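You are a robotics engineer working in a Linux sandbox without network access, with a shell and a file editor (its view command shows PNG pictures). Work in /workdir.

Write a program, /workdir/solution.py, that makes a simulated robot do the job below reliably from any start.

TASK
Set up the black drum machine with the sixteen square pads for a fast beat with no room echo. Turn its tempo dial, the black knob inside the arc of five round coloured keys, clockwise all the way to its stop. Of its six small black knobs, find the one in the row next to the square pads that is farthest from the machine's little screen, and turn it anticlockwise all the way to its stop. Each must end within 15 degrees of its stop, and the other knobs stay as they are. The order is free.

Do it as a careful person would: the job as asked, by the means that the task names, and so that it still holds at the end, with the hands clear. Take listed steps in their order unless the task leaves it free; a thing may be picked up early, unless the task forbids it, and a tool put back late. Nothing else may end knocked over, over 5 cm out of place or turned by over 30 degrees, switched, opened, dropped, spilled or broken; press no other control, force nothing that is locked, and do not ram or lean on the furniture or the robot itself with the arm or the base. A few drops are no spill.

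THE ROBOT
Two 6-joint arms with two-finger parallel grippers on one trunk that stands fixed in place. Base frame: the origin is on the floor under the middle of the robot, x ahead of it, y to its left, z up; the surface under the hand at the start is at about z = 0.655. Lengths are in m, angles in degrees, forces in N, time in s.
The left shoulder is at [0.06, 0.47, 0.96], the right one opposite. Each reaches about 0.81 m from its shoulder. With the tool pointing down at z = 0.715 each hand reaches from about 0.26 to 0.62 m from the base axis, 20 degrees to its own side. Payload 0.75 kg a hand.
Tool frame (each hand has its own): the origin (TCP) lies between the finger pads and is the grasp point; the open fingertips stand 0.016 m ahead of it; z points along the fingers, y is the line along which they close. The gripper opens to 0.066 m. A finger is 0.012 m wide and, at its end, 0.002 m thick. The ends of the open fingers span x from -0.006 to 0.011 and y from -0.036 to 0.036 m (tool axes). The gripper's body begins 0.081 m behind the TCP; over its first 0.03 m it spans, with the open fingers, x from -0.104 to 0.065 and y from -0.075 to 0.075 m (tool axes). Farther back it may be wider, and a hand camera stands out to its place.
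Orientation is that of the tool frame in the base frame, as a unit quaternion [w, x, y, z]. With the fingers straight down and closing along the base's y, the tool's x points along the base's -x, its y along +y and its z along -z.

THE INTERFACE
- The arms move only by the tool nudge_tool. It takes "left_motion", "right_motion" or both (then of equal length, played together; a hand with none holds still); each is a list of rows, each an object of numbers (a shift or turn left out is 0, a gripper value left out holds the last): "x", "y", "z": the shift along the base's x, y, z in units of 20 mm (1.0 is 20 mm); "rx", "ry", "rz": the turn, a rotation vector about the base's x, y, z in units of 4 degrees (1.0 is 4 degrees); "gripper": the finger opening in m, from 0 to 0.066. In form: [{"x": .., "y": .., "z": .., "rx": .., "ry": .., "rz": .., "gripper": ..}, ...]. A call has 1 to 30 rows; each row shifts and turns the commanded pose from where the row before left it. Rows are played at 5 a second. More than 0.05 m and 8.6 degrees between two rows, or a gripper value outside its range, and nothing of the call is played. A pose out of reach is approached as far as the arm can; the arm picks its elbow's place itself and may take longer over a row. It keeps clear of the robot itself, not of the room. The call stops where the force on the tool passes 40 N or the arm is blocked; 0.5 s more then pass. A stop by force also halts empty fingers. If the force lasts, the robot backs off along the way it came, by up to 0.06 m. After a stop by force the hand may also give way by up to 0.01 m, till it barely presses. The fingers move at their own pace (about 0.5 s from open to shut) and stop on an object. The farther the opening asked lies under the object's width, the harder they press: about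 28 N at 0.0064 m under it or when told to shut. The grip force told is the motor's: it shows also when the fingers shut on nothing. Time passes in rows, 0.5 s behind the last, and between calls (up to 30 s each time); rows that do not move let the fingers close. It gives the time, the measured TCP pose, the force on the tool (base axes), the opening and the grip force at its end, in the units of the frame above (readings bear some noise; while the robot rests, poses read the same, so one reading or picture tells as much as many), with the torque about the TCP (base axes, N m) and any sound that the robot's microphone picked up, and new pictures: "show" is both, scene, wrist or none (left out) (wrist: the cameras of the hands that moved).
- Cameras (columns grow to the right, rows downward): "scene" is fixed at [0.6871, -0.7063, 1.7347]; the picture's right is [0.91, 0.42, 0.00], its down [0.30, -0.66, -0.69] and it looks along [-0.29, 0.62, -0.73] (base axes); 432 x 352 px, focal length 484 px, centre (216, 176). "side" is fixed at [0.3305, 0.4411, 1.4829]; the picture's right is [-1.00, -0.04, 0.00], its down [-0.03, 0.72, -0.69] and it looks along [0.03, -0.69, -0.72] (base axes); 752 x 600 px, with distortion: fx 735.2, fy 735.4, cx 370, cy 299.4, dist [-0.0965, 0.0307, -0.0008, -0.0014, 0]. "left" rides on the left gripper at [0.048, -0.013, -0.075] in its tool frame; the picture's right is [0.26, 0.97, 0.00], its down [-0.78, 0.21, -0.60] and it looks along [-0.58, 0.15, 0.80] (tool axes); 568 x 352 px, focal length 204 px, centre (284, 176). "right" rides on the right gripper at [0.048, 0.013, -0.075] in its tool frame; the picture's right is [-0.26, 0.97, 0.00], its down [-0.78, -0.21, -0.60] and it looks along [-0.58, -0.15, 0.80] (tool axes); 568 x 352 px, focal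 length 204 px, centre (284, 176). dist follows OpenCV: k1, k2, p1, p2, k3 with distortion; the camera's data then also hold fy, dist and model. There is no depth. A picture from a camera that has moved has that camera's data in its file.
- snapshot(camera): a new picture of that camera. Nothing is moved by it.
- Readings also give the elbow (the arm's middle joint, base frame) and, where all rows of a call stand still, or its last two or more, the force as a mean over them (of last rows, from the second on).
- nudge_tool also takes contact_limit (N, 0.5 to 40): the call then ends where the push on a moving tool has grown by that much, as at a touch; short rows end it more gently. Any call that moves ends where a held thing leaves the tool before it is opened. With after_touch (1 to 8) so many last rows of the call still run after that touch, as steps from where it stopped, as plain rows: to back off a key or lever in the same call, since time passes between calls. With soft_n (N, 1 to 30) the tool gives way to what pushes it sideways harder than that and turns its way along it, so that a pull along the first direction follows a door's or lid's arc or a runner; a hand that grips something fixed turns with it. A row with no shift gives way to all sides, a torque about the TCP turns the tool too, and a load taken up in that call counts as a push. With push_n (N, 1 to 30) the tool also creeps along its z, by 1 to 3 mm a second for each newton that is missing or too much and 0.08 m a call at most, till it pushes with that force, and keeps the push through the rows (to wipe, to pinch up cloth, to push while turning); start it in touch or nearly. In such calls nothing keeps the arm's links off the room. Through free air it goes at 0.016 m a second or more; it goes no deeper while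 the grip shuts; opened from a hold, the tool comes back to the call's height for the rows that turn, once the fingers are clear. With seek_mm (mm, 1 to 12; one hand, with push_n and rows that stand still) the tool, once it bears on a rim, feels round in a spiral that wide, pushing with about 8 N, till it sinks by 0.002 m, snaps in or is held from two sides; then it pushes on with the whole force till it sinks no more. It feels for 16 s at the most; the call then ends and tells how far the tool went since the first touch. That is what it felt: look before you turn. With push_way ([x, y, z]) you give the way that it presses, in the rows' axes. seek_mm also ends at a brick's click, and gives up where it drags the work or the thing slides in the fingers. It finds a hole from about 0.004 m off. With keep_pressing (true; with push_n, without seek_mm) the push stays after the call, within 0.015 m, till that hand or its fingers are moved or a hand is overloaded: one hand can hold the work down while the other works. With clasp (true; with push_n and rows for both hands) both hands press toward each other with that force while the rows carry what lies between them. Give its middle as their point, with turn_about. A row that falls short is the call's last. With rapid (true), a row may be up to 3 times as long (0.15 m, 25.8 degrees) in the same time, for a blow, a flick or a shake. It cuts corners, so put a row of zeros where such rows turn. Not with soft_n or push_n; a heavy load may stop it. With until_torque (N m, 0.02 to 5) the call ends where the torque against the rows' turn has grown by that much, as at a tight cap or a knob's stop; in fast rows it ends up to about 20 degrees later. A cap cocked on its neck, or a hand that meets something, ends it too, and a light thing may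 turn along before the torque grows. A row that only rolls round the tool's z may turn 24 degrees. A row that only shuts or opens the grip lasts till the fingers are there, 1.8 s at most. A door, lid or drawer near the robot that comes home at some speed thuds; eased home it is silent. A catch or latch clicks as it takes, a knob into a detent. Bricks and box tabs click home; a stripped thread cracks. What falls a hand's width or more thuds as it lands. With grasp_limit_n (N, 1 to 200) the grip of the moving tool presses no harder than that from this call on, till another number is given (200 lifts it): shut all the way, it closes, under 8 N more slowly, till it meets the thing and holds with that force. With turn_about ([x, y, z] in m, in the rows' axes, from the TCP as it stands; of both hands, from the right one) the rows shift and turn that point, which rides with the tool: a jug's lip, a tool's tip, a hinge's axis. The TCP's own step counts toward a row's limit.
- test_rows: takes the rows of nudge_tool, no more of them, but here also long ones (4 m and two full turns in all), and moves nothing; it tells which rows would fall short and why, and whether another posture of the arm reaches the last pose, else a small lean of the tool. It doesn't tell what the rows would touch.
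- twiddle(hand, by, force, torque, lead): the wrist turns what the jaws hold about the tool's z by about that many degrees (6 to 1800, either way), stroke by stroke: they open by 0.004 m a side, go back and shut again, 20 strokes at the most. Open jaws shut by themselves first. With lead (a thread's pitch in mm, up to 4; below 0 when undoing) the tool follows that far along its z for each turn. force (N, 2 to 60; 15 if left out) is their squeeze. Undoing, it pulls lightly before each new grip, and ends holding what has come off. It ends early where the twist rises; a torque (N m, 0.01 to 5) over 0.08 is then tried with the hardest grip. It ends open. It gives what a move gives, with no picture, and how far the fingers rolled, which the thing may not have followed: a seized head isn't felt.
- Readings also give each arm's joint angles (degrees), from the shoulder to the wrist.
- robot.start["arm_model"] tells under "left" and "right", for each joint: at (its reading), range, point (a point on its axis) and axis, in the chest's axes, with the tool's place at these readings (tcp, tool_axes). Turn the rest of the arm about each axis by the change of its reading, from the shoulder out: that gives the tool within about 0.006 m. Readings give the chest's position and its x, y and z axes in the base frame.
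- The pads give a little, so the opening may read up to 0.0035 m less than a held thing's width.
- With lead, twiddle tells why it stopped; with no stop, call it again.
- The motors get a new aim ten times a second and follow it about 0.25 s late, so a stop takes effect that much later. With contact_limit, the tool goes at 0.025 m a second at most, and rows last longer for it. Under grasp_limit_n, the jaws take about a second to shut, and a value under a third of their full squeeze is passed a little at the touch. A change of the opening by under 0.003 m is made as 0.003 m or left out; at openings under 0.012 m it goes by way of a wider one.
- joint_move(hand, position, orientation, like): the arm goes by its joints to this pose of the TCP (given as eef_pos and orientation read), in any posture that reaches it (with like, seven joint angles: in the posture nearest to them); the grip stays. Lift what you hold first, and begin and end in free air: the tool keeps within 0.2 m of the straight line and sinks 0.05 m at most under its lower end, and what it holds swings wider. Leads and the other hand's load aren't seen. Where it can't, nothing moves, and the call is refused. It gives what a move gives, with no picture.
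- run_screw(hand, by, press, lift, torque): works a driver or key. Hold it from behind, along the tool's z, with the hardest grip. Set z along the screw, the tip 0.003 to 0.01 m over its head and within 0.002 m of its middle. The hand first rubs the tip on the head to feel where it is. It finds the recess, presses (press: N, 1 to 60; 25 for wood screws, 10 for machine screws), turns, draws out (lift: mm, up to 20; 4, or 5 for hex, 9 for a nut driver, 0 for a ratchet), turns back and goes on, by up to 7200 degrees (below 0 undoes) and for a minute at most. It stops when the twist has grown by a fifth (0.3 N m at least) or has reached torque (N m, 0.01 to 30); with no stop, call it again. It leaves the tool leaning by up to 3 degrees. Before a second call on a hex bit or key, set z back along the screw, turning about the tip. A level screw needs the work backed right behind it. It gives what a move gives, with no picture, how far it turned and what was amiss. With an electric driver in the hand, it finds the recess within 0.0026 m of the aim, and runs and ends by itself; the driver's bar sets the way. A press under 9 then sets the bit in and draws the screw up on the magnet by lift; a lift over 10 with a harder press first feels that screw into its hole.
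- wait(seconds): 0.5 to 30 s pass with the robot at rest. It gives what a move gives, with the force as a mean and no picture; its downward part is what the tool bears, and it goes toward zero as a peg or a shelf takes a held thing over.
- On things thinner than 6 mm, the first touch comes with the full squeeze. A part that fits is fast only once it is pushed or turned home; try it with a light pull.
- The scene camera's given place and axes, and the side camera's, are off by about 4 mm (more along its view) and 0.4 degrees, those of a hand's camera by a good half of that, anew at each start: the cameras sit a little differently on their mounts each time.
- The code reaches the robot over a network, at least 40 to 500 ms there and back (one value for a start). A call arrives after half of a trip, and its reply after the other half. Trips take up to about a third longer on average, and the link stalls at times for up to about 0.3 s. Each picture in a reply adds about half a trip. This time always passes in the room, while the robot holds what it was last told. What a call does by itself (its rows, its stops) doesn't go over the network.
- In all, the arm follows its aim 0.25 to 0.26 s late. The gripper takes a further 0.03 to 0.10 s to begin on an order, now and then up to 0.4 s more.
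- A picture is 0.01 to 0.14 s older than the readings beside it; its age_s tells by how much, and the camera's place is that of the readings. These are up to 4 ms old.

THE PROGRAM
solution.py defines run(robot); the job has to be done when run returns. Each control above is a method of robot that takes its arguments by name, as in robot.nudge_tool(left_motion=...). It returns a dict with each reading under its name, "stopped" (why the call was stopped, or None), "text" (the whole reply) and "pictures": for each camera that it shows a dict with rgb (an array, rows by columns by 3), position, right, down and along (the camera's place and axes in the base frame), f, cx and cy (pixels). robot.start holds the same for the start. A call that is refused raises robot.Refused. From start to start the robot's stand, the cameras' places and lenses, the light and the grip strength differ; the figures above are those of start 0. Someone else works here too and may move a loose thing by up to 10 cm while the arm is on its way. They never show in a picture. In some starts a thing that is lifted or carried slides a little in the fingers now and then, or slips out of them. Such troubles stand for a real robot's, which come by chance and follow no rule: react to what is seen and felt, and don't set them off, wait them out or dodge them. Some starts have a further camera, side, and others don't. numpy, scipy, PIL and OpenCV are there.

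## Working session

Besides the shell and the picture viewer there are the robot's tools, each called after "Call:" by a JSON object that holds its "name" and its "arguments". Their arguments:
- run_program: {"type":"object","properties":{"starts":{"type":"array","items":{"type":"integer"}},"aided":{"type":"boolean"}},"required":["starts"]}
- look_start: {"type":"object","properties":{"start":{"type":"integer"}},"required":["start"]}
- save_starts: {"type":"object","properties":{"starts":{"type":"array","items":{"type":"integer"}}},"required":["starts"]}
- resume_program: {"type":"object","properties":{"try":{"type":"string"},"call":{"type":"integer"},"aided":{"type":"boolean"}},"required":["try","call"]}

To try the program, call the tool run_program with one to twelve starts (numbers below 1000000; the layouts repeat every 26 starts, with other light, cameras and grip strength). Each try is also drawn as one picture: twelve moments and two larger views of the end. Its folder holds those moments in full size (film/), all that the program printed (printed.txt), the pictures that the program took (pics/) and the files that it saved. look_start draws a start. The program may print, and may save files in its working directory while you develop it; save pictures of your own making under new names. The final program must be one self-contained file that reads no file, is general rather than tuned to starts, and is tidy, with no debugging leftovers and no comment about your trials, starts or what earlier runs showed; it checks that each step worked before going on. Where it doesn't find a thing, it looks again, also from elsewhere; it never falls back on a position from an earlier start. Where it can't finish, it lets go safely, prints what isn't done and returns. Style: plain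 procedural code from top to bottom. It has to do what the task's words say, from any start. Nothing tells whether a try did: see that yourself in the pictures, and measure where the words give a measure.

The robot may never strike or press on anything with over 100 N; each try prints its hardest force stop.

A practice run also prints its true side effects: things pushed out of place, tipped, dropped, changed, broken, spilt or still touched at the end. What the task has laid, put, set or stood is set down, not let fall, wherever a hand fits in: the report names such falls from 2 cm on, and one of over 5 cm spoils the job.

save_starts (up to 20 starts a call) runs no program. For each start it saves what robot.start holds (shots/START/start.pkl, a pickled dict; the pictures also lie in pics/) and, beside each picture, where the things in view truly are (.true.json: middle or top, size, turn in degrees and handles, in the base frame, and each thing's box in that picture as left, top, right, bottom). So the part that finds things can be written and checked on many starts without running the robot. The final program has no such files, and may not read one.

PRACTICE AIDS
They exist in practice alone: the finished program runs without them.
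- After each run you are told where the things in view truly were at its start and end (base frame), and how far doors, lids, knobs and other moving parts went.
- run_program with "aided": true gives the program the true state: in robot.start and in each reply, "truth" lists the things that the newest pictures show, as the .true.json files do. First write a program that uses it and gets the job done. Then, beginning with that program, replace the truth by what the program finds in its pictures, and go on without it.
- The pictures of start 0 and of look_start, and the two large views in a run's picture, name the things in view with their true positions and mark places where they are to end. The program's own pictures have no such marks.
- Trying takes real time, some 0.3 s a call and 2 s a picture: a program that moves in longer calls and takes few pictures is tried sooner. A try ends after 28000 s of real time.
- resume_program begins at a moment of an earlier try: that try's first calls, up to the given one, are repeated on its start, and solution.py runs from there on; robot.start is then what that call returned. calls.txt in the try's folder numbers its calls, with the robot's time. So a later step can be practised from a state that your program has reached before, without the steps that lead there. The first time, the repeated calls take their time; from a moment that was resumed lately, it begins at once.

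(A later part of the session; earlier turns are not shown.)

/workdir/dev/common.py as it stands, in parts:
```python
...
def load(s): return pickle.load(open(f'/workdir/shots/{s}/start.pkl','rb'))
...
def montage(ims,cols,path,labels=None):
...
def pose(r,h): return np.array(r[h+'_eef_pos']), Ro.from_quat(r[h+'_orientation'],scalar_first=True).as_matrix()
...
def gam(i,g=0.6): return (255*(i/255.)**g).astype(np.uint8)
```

```bash
cd /workdir/dev; python3 -c "
from common import *
L=pickle.load(open(glob.glob('../runs/*_start4/log.pkl')[0],'rb'))
print(L[1][2]['text'][-400:])
for h,tag,r,qc in L[1:]:
    if qc is None: continue
    q=np.array(r[h+'_joint angles'])
    print(h[0],tag,r['time'],np.delete(q,2),np.delete(q-qc,2).round(1),round(np.linalg.norm(r[h+'_force'])))
"
```

```text
ight_eef_pos: [0.3201, -0.1513, 1.0682]
right_orientation: [-0.005, 0.0, 1.0, -0.006]
right_force: [-5.0, -6.9, -5.7]
right_ft_torque: [0.37, -0.22, 0.02]
right_width: 0.0659
right_finger_force: 0.1
right_joint angles: [50.8, 11.0, 0.0, 74.3, 0.1, 95.6, 50.7]
right_elbow: [0.1329, -0.38, 1.2428]
chest position: [0.0002, -0.0001, 0.96]
chest axes: [[1.0, 0.0, 0.0], [0.0, 1.0, 0.0], [0.0, 0.0, 1.0]]
l jm 1.6 [ 48.4  28.   82.3 -17.   59.   56.3] [ 0.2  0.3 -0.2  0.3  0.7  0.4] 7
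l wait 3.2 [ 48.4  28.1  82.3 -17.2  58.8  56.1] [ 0.2  0.4 -0.2  0.1  0.5  0.2] 7
l wait 4.8 [ 48.3  28.1  82.4 -17.2  58.8  56.1] [ 0.1  0.4 -0.1  0.1  0.5  0.2] 5
l wait 6.3 [ 48.3  28.2  82.4 -17.2  58.8  56.1] [ 0.1  0.5 -0.1  0.1  0.5  0.2] 5
l g0.066 7.5 [ 48.3  28.2  82.5 -17.2  58.8  56.1] [ 0.1  0.5 -0.   0.1  0.5  0.2] 4
l g0.05 9.0 [ 48.3  28.2  82.6 -17.2  58.4  56.1] [0.1 0.5 0.1 0.1 0.1 0.2] 7
l g0.036 10.5 [ 48.3  28.2  82.6 -17.2  58.4  56.1] [0.1 0.5 0.1 0.1 0.1 0.2] 3
l g0.028 11.9 [ 48.2  28.2  82.6 -17.1  58.5  55.9] [0.  0.5 0.1 0.2 0.2 0. ] 7
l g0.0 13.3 [ 48.2  28.2  82.6 -17.1  58.4  55.9] [0.  0.5 0.1 0.2 0.1 0. ] 7
l 0.5 14.2 [ 48.5  28.4  82.7 -16.8  57.7  56.3] [-0.2  0.2  0.7 -0.  -0.1 -0.1] 4
l 0.5 15.0 [ 49.   29.1  82.  -16.4  57.5  56.8] [-0.2  0.4  0.5 -0.1  0.2 -0.1] 7
l 0.5 15.8 [ 49.6  29.4  81.8 -16.2  57.   57.4] [-0.1  0.2  0.8 -0.4  0.2  0. ] 16
l 0.5 16.7 [ 50.   29.7  81.6 -15.3  56.3  57.7] [-0.2  0.   1.1 -0.  -0.  -0.2] 14
l 0.5 17.5 [ 50.6  30.4  80.8 -15.   56.3  58.2] [-0.1  0.2  0.8 -0.2  0.5 -0.2] 17
l -0.5 18.3 [ 50.4  30.4  80.8 -15.1  56.1  58.2] [ 0.2  0.7  0.3  0.2 -0.2  0.3] 3
l -0.5 19.2 [ 49.8  30.4  80.9 -15.8  56.6  57.7] [ 0.1  1.2 -0.1 -0.  -0.2  0.3] 9
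l -0.5 20.0 [ 49.3  30.4  81.4 -15.9  57.2  57.1] [ 0.1  1.7 -0.1  0.4 -0.1  0.2] 14
l -0.5 20.8 [ 48.8  30.4  82.  -16.5  57.6  56.3] [ 0.1  2.2 -0.   0.3 -0.2 -0.1] 17
l -0.5 21.7 [ 48.4  30.3  82.4 -17.2  58.1  56. ] [ 0.2  2.6 -0.1  0.1 -0.2  0.1] 19
l -0.5 22.5 [ 47.7  29.5  83.3 -17.3  58.3  55.4] [ 0.   2.3  0.3  0.5 -0.5  0. ] 18
l -0.5 23.3 [ 47.3  29.2  83.5 -18.   58.9  55.1] [ 0.1  2.5 -0.   0.3 -0.4  0.2] 18
l -0.5 24.3 [ 46.9  28.7  84.1 -18.7  59.5  54.9] [ 0.2  2.5  0.1  0.1 -0.3  0.5] 15
l -0.5 25.1 [ 46.1  28.1  84.4 -18.7  60.1  53.9] [-0.1  2.4 -0.1  0.6 -0.2  0. ] 19
l -0.5 26.1 [ 45.8  27.6  85.2 -19.5  60.4  53.6] [ 0.1  2.4  0.2  0.3 -0.4  0.2] 18
l 0.5 26.9 [ 46.1  27.6  85.1 -19.4  60.4  53.9] [-0.1  1.9  0.6 -0.1  0.1  0. ] 6
l 0.5 27.7 [ 46.6  27.6  84.7 -18.9  60.1  54.3] [-0.1  1.4  0.7 -0.1  0.3 -0.1] 5
l 0.5 28.5 [ 47.1  27.5  84.3 -18.5  59.5  54.9] [-0.1  0.8  0.8 -0.2  0.2  0. ] 11
l 0.5 29.4 [ 47.5  27.6  83.5 -17.8  59.2  55.2] [-0.2  0.4  0.5 -0.   0.4 -0.2] 12
l 0.5 30.3 [ 48.   28.   83.1 -17.4  58.8  55.7] [-0.2  0.3  0.6 -0.1  0.5 -0.2] 16
l 0.5 31.1 [ 48.6  28.6  82.6 -17.1  58.3  56.4] [-0.1  0.4  0.6 -0.3  0.5  0. ] 16
l 0.5 31.9 [ 49.   28.9  82.2 -16.3  57.8  56.7] [-0.2  0.2  0.7 -0.   0.5 -0.2] 16
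l 0.5 32.8 [ 49.6  29.4  81.7 -16.   57.1  57.5] [-0.1  0.2  0.7 -0.2  0.3  0.1] 17
l 0 33.6 [ 49.6  29.5  81.6 -16.   57.1  57.5] [-0.1  0.3  0.6 -0.2  0.3  0.1] 12
l 0 34.4 [ 49.7  29.5  81.6 -16.   57.1  57.5] [ 0.   0.3  0.6 -0.2  0.3  0.1] 11
l -3 35.4 [ 46.8  28.7  83.9 -18.3  59.6  54.5] [ 0.1  2.5 -0.1  0.5 -0.2  0.1] 19
l 0 36.3 [ 46.8  28.7  83.9 -18.3  59.7  54.5] [ 0.1  2.5 -0.1  0.5 -0.1  0.1] 19
l 2 37.4 [ 48.5  28.7  82.7 -17.   57.9  56.5] [-0.2  0.5  0.7 -0.2  0.1  0.1] 16
l -2 38.5 [ 46.5  28.6  84.3 -18.4  59.2  54.3] [-0.2  2.4  0.3  0.4 -0.6 -0.1] 19
l 2.5 39.5 [ 48.9  29.   82.4 -16.3  57.5  56.7] [-0.3  0.3  0.9 -0.   0.2 -0.2] 17
l -2.5 40.5 [ 46.8  28.8  84.2 -18.7  59.1  54.8] [ 0.1  2.6  0.2  0.1 -0.7  0.4] 20
l 0 41.4 [ 46.7  28.7  84.4 -18.8  59.2  54.8] [ 0.   2.5  0.4 -0.  -0.6  0.4] 19
l 0 42.2 [ 46.7  28.7  84.4 -18.8  59.2  54.8] [ 0.   2.5  0.4 -0.  -0.6  0.4] 19
r jm 45.2 [39.4 43.1 50.7 -9.9 63.4 40.5] [0.1 0.3 1.1 0.5 0.6 0.4] 26
r wait 46.8 [ 39.4  43.2  50.6 -10.1  62.9  40.1] [0.1 0.4 1.  0.3 0.1 0. ] 19
r wait 48.4 [ 39.4  43.2  50.6 -10.1  62.8  40.1] [ 0.1  0.4  1.   0.3 -0.   0. ] 17
r wait 50.0 [ 39.4  43.2  50.5 -10.1  62.8  40.1] [ 0.1  0.4  0.9  0.3 -0.   0. ] 15
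r g0.066 51.2 [ 39.3  43.2  50.5 -10.1  62.8  40.1] [ 0.   0.4  0.9  0.3 -0.   0. ] 13
r g0.05 52.7 [ 39.3  43.3  50.5 -10.4  62.6  40.1] [ 0.   0.5  0.9 -0.  -0.2  0. ] 12
r g0.036 54.1 [ 39.3  43.5  50.  -10.3  63.   40.1] [0.  0.7 0.4 0.1 0.2 0. ] 29
r g0.028 55.6 [ 39.3  43.5  50.1 -10.3  62.6  40.1] [ 0.   0.7  0.5  0.1 -0.2  0. ] 14
r g0.0 57.0 [ 39.3  43.5  50.1 -10.2  62.8  40.1] [ 0.   0.7  0.5  0.2 -0.   0. ] 23
r 0.5 58.6 [39.6 44.2 49.2 -9.8 62.8 40.4] [-0.2  0.9  0.1  0.1  0.5 -0.2] 22
r 0.5 59.4 [40.2 44.5 49.  -9.6 62.6 41.2] [-0.1  0.7  0.4 -0.2  0.8  0.1] 30
r 0.5 60.2 [40.7 44.8 48.8 -8.9 61.6 41.3] [-0.1  0.5  0.7 -0.   0.3 -0.3] 10
r 0.5 61.1 [41.1 45.  48.8 -8.3 60.8 41.9] [-0.2  0.2  1.2  0.1 -0.  -0.2] 14
r 0.5 61.9 [41.8 45.5 48.5 -8.2 60.4 42.8] [ 0.   0.2  1.4 -0.3  0.1  0.2] 28
r -0.5 62.7 [41.6 45.5 48.4 -8.3 60.7 42.4] [ 0.3  0.7  0.8  0.1 -0.1  0.3] 21
r -0.5 63.5 [41.  45.5 48.4 -8.7 61.1 41.8] [ 0.2  1.2  0.3  0.2 -0.2  0.2] 1
r -0.5 64.4 [40.5 45.5 48.4 -9.1 62.3 41.1] [ 0.2  1.7 -0.2  0.3  0.5  0. ] 8
r -0.5 65.2 [40.  45.5 49.1 -9.8 62.3 40.9] [ 0.2  2.2  0.   0.1 -0.   0.3] 26
r -0.5 66.0 [ 39.5  45.5  49.3 -10.1  62.9  40.2] [ 0.2  2.7 -0.3  0.3  0.1  0.1] 20
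r -0.5 66.8 [ 39.   45.3  49.7 -10.6  63.3  39.7] [ 0.2  3.  -0.4  0.3 -0.   0.1] 31
r -0.5 67.7 [ 38.5  45.   50.  -10.9  64.   39. ] [ 0.2  3.2 -0.6  0.5  0.2 -0.1] 28
r -0.5 68.5 [ 38.   44.3  50.8 -11.6  64.6  38.8] [ 0.2  3.  -0.3  0.3  0.3  0.2] 17
r -0.5 69.3 [ 37.3  43.7  51.5 -11.8  64.7  38.1] [ 0.   2.9 -0.1  0.6 -0.1  0. ] 32
r -0.5 70.1 [ 37.   42.9  52.3 -12.8  64.9  37.8] [ 0.2  2.6  0.2  0.1 -0.4  0.2] 30
r 0.5 71.1 [ 37.1  42.9  52.4 -12.7  65.2  37.9] [-0.2  2.1  0.8 -0.3  0.4 -0.2] 9
r 0.5 71.9 [ 37.6  42.9  52.2 -12.2  64.3  38.7] [-0.2  1.6  1.1 -0.3 -0.   0.1] 3
r 0.5 72.8 [ 38.1  42.9  51.8 -11.6  64.1  38.8] [-0.2  1.1  1.2 -0.2  0.3 -0.3] 21
r 0.5 73.6 [ 38.4  42.9  51.  -10.7  63.5  39.2] [-0.4  0.6  0.9  0.2  0.2 -0.4] 16
r 0.5 74.5 [ 39.   43.5  50.  -10.5  63.5  39.9] [-0.3  0.7  0.4 -0.1  0.7 -0.2] 29
r 0.5 75.3 [ 39.6  43.9  49.7 -10.   62.7  40.5] [-0.2  0.6  0.6 -0.1  0.4 -0.1] 11
r 0.5 76.1 [40.1 44.5 49.  -9.5 62.  40.7] [-0.2  0.7  0.4 -0.1  0.2 -0.4] 5
r 0.5 77.1 [40.6 45.1 48.5 -8.8 61.8 41.3] [-0.2  0.8  0.4  0.1  0.5 -0.3] 30
r 0 78.0 [40.7 45.1 48.4 -8.8 61.8 41.3] [-0.1  0.8  0.3  0.1  0.5 -0.3] 30
r 0 78.8 [40.7 45.1 48.4 -8.8 61.8 41.3] [-0.1  0.8  0.3  0.1  0.5 -0.3] 27
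r -3 79.8 [ 38.1  44.3  51.  -11.5  63.9  38.9] [ 0.3  3.  -0.1  0.4 -0.4  0.3] 30
r 0 80.6 [ 38.1  44.1  51.1 -11.5  63.9  38.9] [ 0.3  2.8  0.   0.4 -0.4  0.3] 29
r 2 81.7 [39.7 44.1 49.8 -9.9 63.  40.4] [-0.1  0.8  0.7 -0.   0.7 -0.2] 25
r -2 82.9 [ 38.1  43.8  51.8 -11.7  63.9  38.9] [ 0.3  2.5  0.7  0.2 -0.4  0.3] 11
r 2.5 83.9 [40.3 43.9 50.1 -9.7 62.1 41.3] [ 0.   0.1  1.5 -0.3  0.3  0.2] 27
r -2.5 84.9 [ 38.   43.6  52.  -11.5  63.7  38.7] [ 0.2  2.3  0.9  0.4 -0.6  0.1] 31
r 0 85.8 [ 38.   43.5  52.1 -11.6  63.7  38.7] [ 0.2  2.2  1.   0.3 -0.6  0.1] 26
r 0 86.7 [ 38.   43.5  52.2 -11.6  63.8  38.7] [ 0.2  2.2  1.1  0.3 -0.5  0.1] 24
```

```bash
cd /workdir/dev; python3 -c "
from common import *
L=pickle.load(open(f'../runs/003_start0/log.pkl','rb'))
ims=[r['pictures'][h]['rgb'] for h,t,r in L if h=='left' and t and t[2]==0.04]
G=[]
for i in ims:
    g=np.log(i.astype(np.float32).mean(2)+10);g=cv2.GaussianBlur(g,(0,0),.7)
    G.append(np.minimum(np.hypot(cv2.Sobel(g,-1,1,0),cv2.Sobel(g,-1,0,1)),0.8))
E=np.median(G,0);E=np.repeat((255*E/0.8).astype(np.uint8)[...,None],3,2)
A=gam(np.mean(ims,0),.55)
out=[cv2.resize(a[90:],None,fx=3,fy=3,interpolation=cv2.INTER_CUBIC) for a in (A,E)]
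for o in out:
    for x in range(0,568,50): cv2.putText(o,str(x),(x*3,12),0,.4,(0,255,0)); cv2.line(o,(x*3+1,0),(x*3+1,20),(0,255,0))
    for y in range(100,352,50): cv2.putText(o,str(y),(0,(y-90)*3),0,.4,(0,255,0)); cv2.line(o,(0,(y-90)*3+1),(20,(y-90)*3+1),(0,255,0))
montage(out,1,'m.png')
"
```

```text
(no output)
```

View /workdir/dev/m.png

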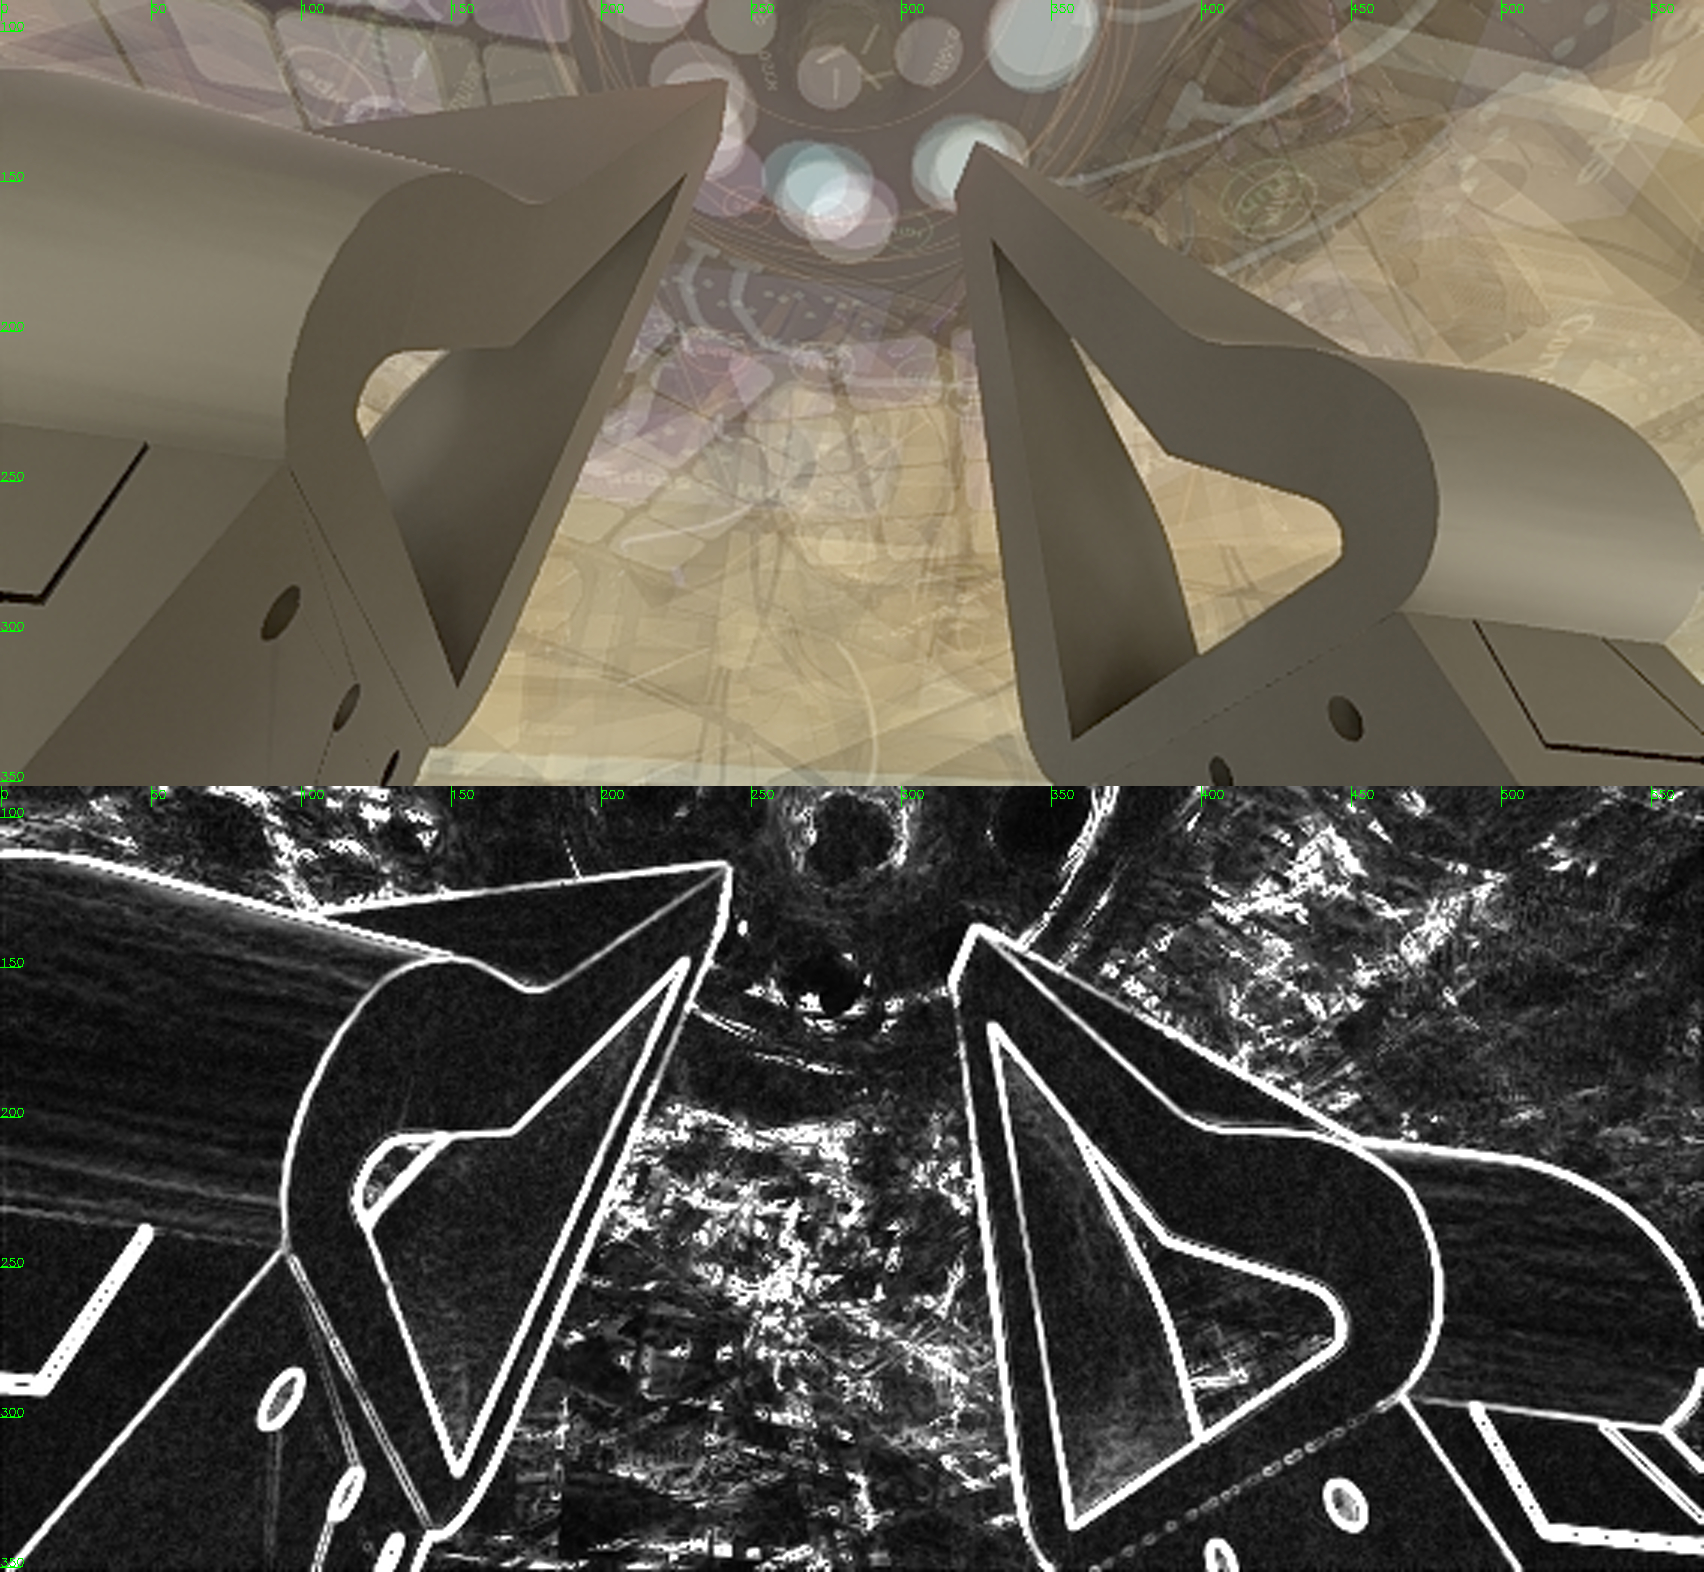

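```bash
cd /workdir/dev; cat > f0.py <<'E'
from common import *
from scipy.optimize import least_squares
C={}
for h in('left','right'):
    P=[];Rr=[]
    for s in range(40):
        d=load(s);p=d['pictures'][h];t,R=pose(d,h)
        P.append(R.T@(p['position']-t));Rr.append(R.T@np.c_[p['right'],p['down'],p['along']])
    C[h]=(np.mean(P,0)*1000,Ro.from_matrix(Rr).mean().as_matrix());print(h,C[h][0],np.std(P,0)*1000,'\n',C[h][1].round(4).tolist())
pickle.dump(C,open('nom.pkl','wb'))
L=pickle.load(open(f'../runs/003_start0/log.pkl','rb'))
for h,_,d in L[1:9:2]:
    p=d['pictures'][h];t,R=pose(d,h);print(R.T@(p['position']-t)*1000)
F={'apex':((686,174),(992,238)),'bottom':((458,687),(1073,740)),'knee':((514,346),(1168,454)),'tip':((727,78),(975,142)),'tip2':((720,135),(955,195)),'corner':((285,461),(1402,611)),'h1':((281,612),(1345,719)),'h2':((346,706),(1221,775)),'oknee':((535,205),(1215,342)),'g1':((146,443),(1476,622)),'g2':((42,600),(1547,745))}
t0,R=C['left']
def bp(px,y,t):
    u=(px[0]+.5)/3-284;v=(px[1]+.5)/3+90-176
    d=R@[u/204.3,v/204.3,1];return t+d*(y-t[1])/d[1]
f=lambda dy:np.concatenate([(bp(a,-19.95,t0+[0,dy[0],0])-bp(b,19.95,t0+[0,dy[0],0]))[[0,2]] for k,(a,b) in F.items() if k[0]!='g'])
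dy=least_squares(f,[0]).x[0];print(dy);t=t0+[0,dy,0]
for k,(a,b) in F.items(): print(k,bp(a,-19.95,t),bp(b,19.95,t))
for nm,pts in {'win':[(1168,454),(1315,499),(1335,515),(1343,540),(1335,565),(1073,740)],'out':[(975,142),(1200,337),(1225,344),(1310,346),(1370,365),(1410,398),(1433,450),(1439,510),(1428,570),(1402,611)],'back':[(955,195),(1022,700),(1032,750),(1052,782)]}.items():
    print(nm,[bp(p,19.95,t)[[0,2]].round(1).tolist() for p in pts])
E
python3 f0.py
```

```text
left [ 47.747 -12.531 -75.132] [0.699 0.564 0.167] 
 [[0.2561, -0.776, -0.5765], [0.9667, 0.2054, 0.1529], [-0.0003, -0.5964, 0.8027]]
right [ 47.696  12.588 -74.964] [0.627 0.581 0.162] 
 [[-0.2561, -0.7757, -0.5768], [0.9666, -0.2054, -0.1531], [0.0003, -0.5967, 0.8024]]
[ 48.6   -12.673 -75.426]
[ 48.456 -12.695 -75.494]
[ 48.487 -12.686 -75.41 ]
[ 48.519 -12.363 -75.33 ]
2.5474773544472185
apex [  8.2   -19.95  -10.377] [ 7.642 19.95  -8.304]
bottom [  8.2   -19.95  -63.282] [ -1.607  19.95  -60.117]
knee [ 24.106 -19.95  -54.705] [ 18.855  19.95  -49.645]
tip [  9.137 -19.95   18.928] [11.072 19.95  13.501]
tip2 [ -1.958 -19.95   21.079] [ 1.709 19.95  12.411]
corner [ 31.875 -19.95  -66.165] [ 26.893  19.95  -63.091]
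h1 [ 27.695 -19.95  -67.864] [ 21.436  19.95  -65.391]
h2 [ 20.402 -19.95  -67.739] [ 12.278  19.95  -65.289]
oknee [ 30.155 -19.95  -51.741] [ 26.661  19.95  -46.558]
g1 [ 35.466 -19.95  -68.22 ] [ 29.289  19.95  -64.496]
g2 [ 34.43  -19.95  -70.492] [ 28.62   19.95  -68.185]
win [[18.9, -49.6], [26.4, -57.5], [26.8, -58.6], [26.4, -59.7], [25.3, -60.3], [-1.6, -60.1]]
out [[11.1, 13.5], [25.9, -45.4], [27.2, -47.2], [31.3, -51.5], [33.0, -54.4], [33.3, -56.7], [32.5, -58.9], [31.0, -60.8], [29.0, -62.3], [26.9, -63.1]]
back [[1.7, 12.4], [-8.2, -55.6], [-8.1, -59.1], [-5.9, -61.6]]
```

```bash
cd /workdir/dev; cat > f1.py <<'E'
from common import *
C=pickle.load(open('nom.pkl','rb'))
F={'apex':((686,174),(992,238)),'bottom':((458,687),(1073,740)),'knee':((514,346),(1168,454)),'tip':((727,78),(975,142)),'tip2':((720,135),(955,195)),'corner':((285,461),(1402,611)),'h1':((281,612),(1345,719)),'h2':((346,706),(1221,775)),'oknee':((535,205),(1215,342)),'g1':((146,443),(1476,622)),'g2':((42,600),(1547,745))}
t,R=C['left']
def ray(px):
    u=(px[0]+.5)/3-284;v=(px[1]+.5)/3+90-176
    return R@[u/204.3,v/204.3,1]
S=np.array([1,-1,1])
for k,(a,b) in F.items():
    A=np.c_[ray(b),-S*ray(a)];s=np.linalg.lstsq(A,S*t-t,rcond=None)[0]
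    print(k,t+s[0]*ray(b),S*(t+s[1]*ray(a)))
L=pickle.load(open(f'../runs/003_start0/log.pkl','rb'))
out=[cv2.resize(gam(L[i][2]['pictures']['left']['rgb'],.55)[90:],None,fx=3,fy=3,interpolation=cv2.INTER_CUBIC) for i in (3,4)]
montage(out,1,'m.png')
E
python3 f1.py
```

```text
apex [-3.235 25.52   9.82 ] [-3.889 25.544  9.417]
bottom [-23.004  30.38  -53.607] [-23.093  30.384 -53.905]
knee [  6.732  29.963 -38.95 ] [  6.367  29.976 -39.378]
tip [ 2.986 24.002 33.042] [ 3.292 24.006 33.167]
tip2 [-7.576 23.439 30.067] [-6.805 23.469 30.461]
corner [ 16.587  32.195 -57.14 ] [ 16.423  32.199 -57.436]
h1 [  8.558  32.053 -60.624] [  8.461  32.057 -60.893]
h2 [ -4.582  31.631 -60.61 ] [ -4.674  31.637 -60.959]
oknee [ 18.138  29.501 -35.009] [ 17.778  29.509 -35.284]
g1 [ 16.644  37.908 -57.21 ] [ 16.469  37.914 -57.529]
g2 [ 16.94   35.681 -63.943] [ 16.804  35.688 -64.351]
```

View /workdir/dev/m.png

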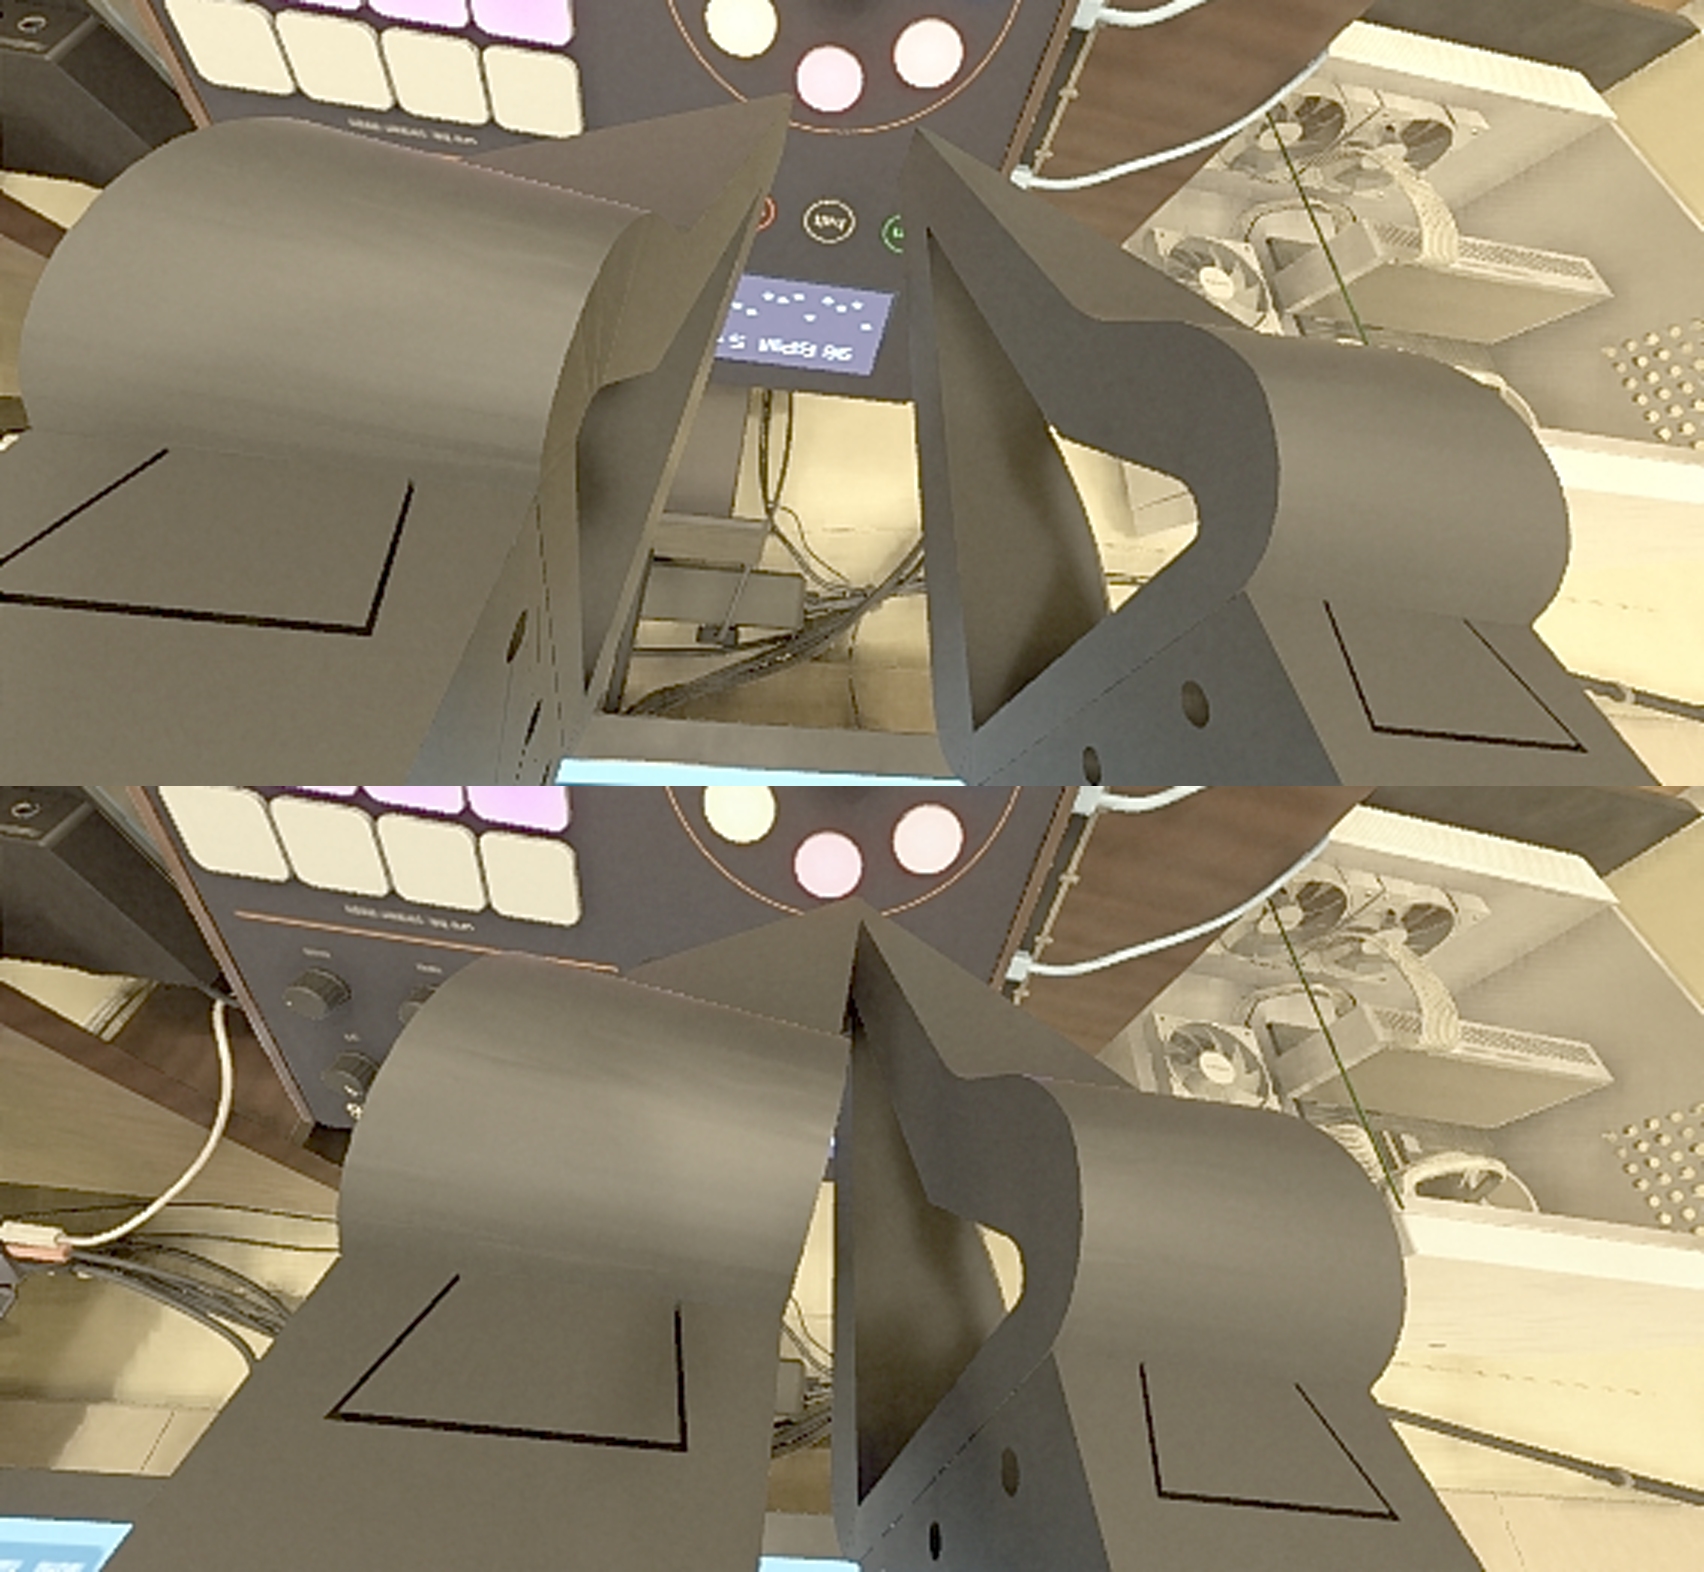

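```bash
cd /workdir/dev; cat > f2.py <<'E'
from common import *
from scipy.ndimage import map_coordinates
from scipy.optimize import least_squares
import scipy.sparse as sp, scipy.sparse.linalg as spl, time
C=pickle.load(open('nom.pkl','rb'))
t0,R=C['left']; t=np.array([t0[0],t0[1]*.83,t0[2]])
def ray(px):
    u=(px[0]+.5)/3-284;v=(px[1]+.5)/3+90-176
    return R@[u/204.3,v/204.3,1]
S=np.array([1,-1,1])
def tri(a,b):
    A=np.c_[ray(b),-S*ray(a)];s=np.linalg.lstsq(A,S*t-t,rcond=None)[0];return t+s[0]*ray(b)
F={'apex':((686,174),(992,238)),'bottom':((458,687),(1073,740)),'knee':((514,346),(1168,454)),'tip':((727,78),(975,142)),'tip2':((720,135),(955,195)),'corner':((285,461),(1402,611)),'h1':((281,612),(1345,719)),'h2':((346,706),(1221,775)),'oknee':((535,205),(1215,342))}
P=np.array([tri(*v) for v in F.values()]);co=np.linalg.lstsq(np.c_[P[:,0],P[:,2],np.ones(len(P))],P[:,1],rcond=None)[0]
def bp(px):
    d=ray(px);n=np.array([-co[0],1,-co[1]]);return t+d*(co[2]-n@t)/(n@d)-[0,19.95,0]
lines=[[(992,238),(1168,454),(1315,499),(1335,515),(1343,540),(1335,565),(1073,740),(992,238)],
[(1022,700),(955,195),(975,142),(1200,337)],[(1225,344),(1310,346),(1370,365),(1410,398),(1433,450),(1439,510),(1428,570),(1402,611),(1517,784)]]
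V=[];E=[];idx={}
for l in lines:
    for p in l:
        if p not in idx: idx[p]=len(V);V.append(bp(p))
    E+=[(idx[a],idx[b]) for a,b in zip(l,l[1:])]
# outer silhouette: line from two planes
def plane(a,b,m):
    n=np.cross(ray(a),ray(b));return (n*S,n@t) if m else (n,n@t)
n1,d1=plane((720,79),(310,131),1)
for px in((982,143),(1352,354)):
    d=ray(px);V.append(t+d*(d1-n1@t)/(n1@d)-[0,19.95,0])
E.append((len(V)-2,len(V)-1));V=np.array(V);E=np.array(E)
def samples(V,E):
    A=[];
    for k,(a,b) in enumerate(E):
        n=int(np.clip(np.linalg.norm(V[a]-V[b])/2.5,1,20))
        for s in (np.arange(n)+.5)/n: A.append((a,b,s))
    A=np.array(A);return A[:,0].astype(int),A[:,1].astype(int),A[:,2:]
IA,IB,SS=samples(V,E)
def pts(V,g):
    P=V[IA]*(1-SS)+V[IB]*SS+[0,g/2,0];T=V[IB]-V[IA];T/=np.linalg.norm(T,axis=1)[:,None]
    return np.r_[P,P*S],np.r_[T,T*S]
def proj(P,t,R):
    Q=(P-t)@R;return Q[...,:2]/Q[...,2:]*204.3+[283.5,175.5]
def normals(P,T,t,R):
    d=proj(P+.01*T,t,R)-proj(P,t,R);d/=np.linalg.norm(d,axis=-1)[...,None];return np.stack([-d[...,1],d[...,0]],-1)
def coarse(views,h):
    t,R=C[h]
    for sig,step,n in((2.5,1.,9),(1.2,.3,4)):
        a=np.arange(-n,n+1)*step;G=t+np.stack(np.meshgrid(a,a,a),-1).reshape(-1,3);sc=0
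        for rgb,g in views[:3]:
            P,T=pts(V,g);N=normals(P,T,t,R)
            im=cv2.GaussianBlur(np.log(rgb.astype(np.float32).mean(2)+10),(0,0),sig);gy,gx=np.gradient(im);m=np.hypot(gx,gy)+0.02/sig
            uv=np.rint(proj(P[None].astype('f4'),G[:,None].astype('f4'),R.astype('f4'))).astype(int)+1
            u=uv[...,0].clip(0,569);v=uv[...,1].clip(0,353)
            c2=np.pad((gx*gx-gy*gy)/m**2,1);s2=np.pad(2*gx*gy/m**2,1)
            sc=sc+(c2[v,u]*(N[:,0]**2-N[:,1]**2)+s2[v,u]*2*N[:,0]*N[:,1]).mean(1)
        t=G[sc.argmax()]
    return t,sc.max()/len(views[:3])
def edges(rgb,uv,N,reach):
    im=cv2.GaussianBlur(rgb.astype(np.float32),(0,0),.8)
    s=np.arange(-reach-.5,reach+.51,.5);Tn=np.c_[N[:,1],-N[:,0]]
    pr=0
    for k in(-1.5,0,1.5):
        X=(uv[:,None]+k*Tn[:,None]+s[None,:,None]*N[:,None]).astype(np.float32)
        pr=pr+cv2.remap(im,X[...,0],X[...,1],cv2.INTER_CUBIC,borderMode=cv2.BORDER_REPLICATE)/3
    g=np.linalg.norm(pr[:,2:]-pr[:,:-2],axis=2);k=g.argmax(1);ok=(k>0)&(k<g.shape[1]-1);k=k.clip(1,g.shape[1]-2);i=np.arange(len(k))
    a,b,c=g[i,k-1],g[i,k],g[i,k+1];d=s[k+1]+.25*(a-c)/np.minimum(a-2*b+c,-1e-6)
    ok&=(uv>3).all(1)&(uv<[564,348]).all(1)&(b>1.5)
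    return np.where(ok,d,0),ok*np.minimum(b/6,1)
if __name__=='__main__':
    sets=[]
    for s in range(40):
        d=load(s)
        for h in('left','right'):
            views=[(d['pictures'][h]['rgb'],66.)]
            for f in glob.glob(f'../runs/00[34]_start{s}/log.pkl'):
                for e in pickle.load(open(f,'rb'))[1:]:
                    if e[0]==h and h in e[2].get('pictures',{}) and e[2][h+'_width']>.019 and len(views)<12: views.append((e[2]['pictures'][h]['rgb'],e[2][h+'_width']*1000))
            t,sc=coarse(views,h);sets.append([s,h,views,t,C[h][1].copy(),sc])
    print(np.round([x[5] for x in sets],2))
    nv=V.size
    for it,reach in enumerate((5,4,4,3,3,2,2,2,2)):
        H=np.zeros((nv+6*len(sets),)*2);b=np.zeros(len(H));allr=[];per=np.zeros((len(IA),2))
        for j,(s,h,views,t,Rc,sc) in enumerate(sets):
            for rgb,g in views:
                P,T=pts(V,g);uv=proj(P,t,Rc);N=normals(P,T,t,Rc);d,w=edges(rgb,uv,N,reach);w=w/(1+(d/(.25*reach))**2)
                J=np.zeros((len(P),nv+6));n=len(IA);ia=np.r_[IA,IA];ib=np.r_[IB,IB];ss=np.r_[SS,SS][:,0];ii=np.arange(2*n)
                for k in range(3):
                    e=np.eye(3)[k];jp=((proj(P+1e-3*e,t,Rc)-uv)*N).sum(1)*1e3;J[:,nv+k]=-jp
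                    J[:,nv+3+k]=((proj(P,t,Ro.from_rotvec(e*1e-3,degrees=True).as_matrix()@Rc)-uv)*N).sum(1)*1e3
                    if k==1: jp=jp*np.r_[np.ones(n),-np.ones(n)]
                    J[ii,ia*3+k]+=jp*(1-ss);J[ii,ib*3+k]+=jp*ss
                ix=np.r_[np.arange(nv),nv+6*j+np.arange(6)];H[np.ix_(ix,ix)]+=J.T@(J*w[:,None])*4;b[ix]+=J.T@(w*d)*4;allr+=list(d[w>0]);per[:,0]+=w[:n]+w[n:];per[:,1]+=(w*d*d)[:n]+(w*d*d)[n:]
            ix=nv+6*j+np.arange(6);W=1/np.array([2.2]*3+[.25]*3)**2;H[ix,ix]+=W;b[ix]-=W*np.r_[t-C[h][0],Ro.from_matrix(Rc@C[h][1].T).as_rotvec(degrees=True)]
        H[np.arange(nv),np.arange(nv)]+=.3
        x=np.linalg.solve(H,b);V=V+x[:nv].reshape(-1,3)
        for j,st in enumerate(sets):
            st[3]=st[3]+x[nv+6*j:nv+6*j+3];st[4]=Ro.from_rotvec(x[nv+6*j+3:nv+6*j+6],degrees=True).as_matrix()@st[4]
        print(it,np.median(np.abs(allr)))
    print(V.round(2))
    print([(int(a),int(b_),round(float(per[IA==a,0].mean())),round(float(np.sqrt(per[IA==a,1].sum()/per[IA==a,0].sum())),2)) for a,b_ in E])
    for h in('left','right'):
        D=np.array([np.r_[st[3]-C[h][0],(st[3]-C[h][0])@C[h][1],Ro.from_matrix(C[h][1].T@st[4]).as_rotvec(degrees=True)] for st in sets if st[1]==h]);print(h,D.mean(0),D.std(0),np.abs(D).max(0),D[:2],sep='\n')
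    pickle.dump((V,E,{(st[0],st[1]):(st[3],st[4]) for st in sets}),open('finger.pkl','wb'))
E
time python3 f2.py
```

```text
[0.51 0.51 0.51 0.53 0.5  0.55 0.52 0.55 0.49 0.5  0.53 0.54 0.49 0.56 0.53 0.52 0.49 0.53 0.51 0.55 0.54 0.56 0.5  0.55 0.56 0.49 0.51 0.54 0.53 0.53 0.57 0.57 0.55 0.53 0.52 0.59 0.55 0.53 0.54
 0.56 0.53 0.54 0.5  0.55 0.55 0.57 0.54 0.58 0.48 0.54 0.51 0.52 0.54 0.52 0.51 0.51 0.51 0.55 0.54 0.56 0.53 0.53 0.54 0.53 0.5  0.5  0.54 0.54 0.52 0.52 0.54 0.58 0.55 0.55 0.53 0.53 0.53 0.53
 0.52 0.55]
0 1.0231789434328675
1 0.28557124733924866
2 0.19783975183963776
3 0.1811508983373642
4 0.17571210861206055
5 0.16478700935840607
6 0.16448244452476501
7 0.1668117195367813
8 0.16369444876909256
[[  1.98   1.79  -1.67]
 [ 10.08   6.16 -43.41]
 [ 18.88   7.27 -52.69]
 [ 19.1    7.46 -53.73]
 [ 18.82   7.61 -54.8 ]
 [ 17.68   7.53 -55.76]
 [-17.33   7.07 -55.83]
 [-24.74   6.24 -49.98]
 [ -1.64  -0.07  15.86]
 [  8.15   0.08  16.27]
 [ 19.     6.32 -40.75]
 [ 22.76   5.95 -42.79]
 [ 25.96   6.26 -46.11]
 [ 26.56   7.06 -47.43]
 [ 27.55   7.37 -51.16]
 [ 26.3    7.56 -53.82]
 [ 24.77   7.85 -56.17]
 [ 22.88   7.81 -57.44]
 [ 18.82   8.12 -59.56]
 [ 18.8    8.12 -67.03]
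 [  9.12   3.56  12.12]
 [ 19.1   25.16 -37.79]]
[(0, 1, 223, 0.23), (1, 2, 225, 0.21), (2, 3, 204, 0.27), (3, 4, 152, 0.43), (4, 5, 200, 0.27), (5, 6, 226, 0.19), (6, 0, 200, 0.22), (7, 8, 193, 0.28), (8, 9, 182, 0.28), (9, 10, 215, 0.2), (11, 12, 243, 0.18), (12, 13, 199, 0.27), (13, 14, 225, 0.25), (14, 15, 204, 0.27), (15, 16, 185, 0.27), (16, 17, 183, 0.27), (17, 18, 184, 0.24), (18, 19, 142, 0.16), (20, 21, 201, 0.27)]
left
[ 0.194  0.269  0.085  0.309 -0.146 -0.003 -0.011 -0.017 -0.03 ]
[2.106 1.699 2.572 1.625 1.583 2.965 0.177 0.133 0.133]
[5.941 3.845 5.648 4.594 3.625 6.714 0.406 0.324 0.374]
[[-1.577  1.895  0.649  1.428  1.226  1.719 -0.301 -0.134  0.374]
 [-0.553  1.052 -1.421  0.875  1.493 -0.661  0.06  -0.256  0.058]]
right
[-0.172 -0.389 -0.085 -0.332  0.264  0.09   0.037  0.065  0.025]
[2.143 1.312 2.014 1.26  1.376 2.624 0.125 0.136 0.129]
[5.239 3.06  4.644 2.905 3.004 6.166 0.274 0.431 0.337]
[[ 1.089 -0.073 -1.168 -0.35  -0.133 -1.554  0.092  0.137  0.337]
 [ 2.989  0.568 -0.362 -0.217 -2.219 -2.101  0.067  0.148  0.115]]
real	0m15.525s
user	0m17.671s
sys	0m1.460s
```

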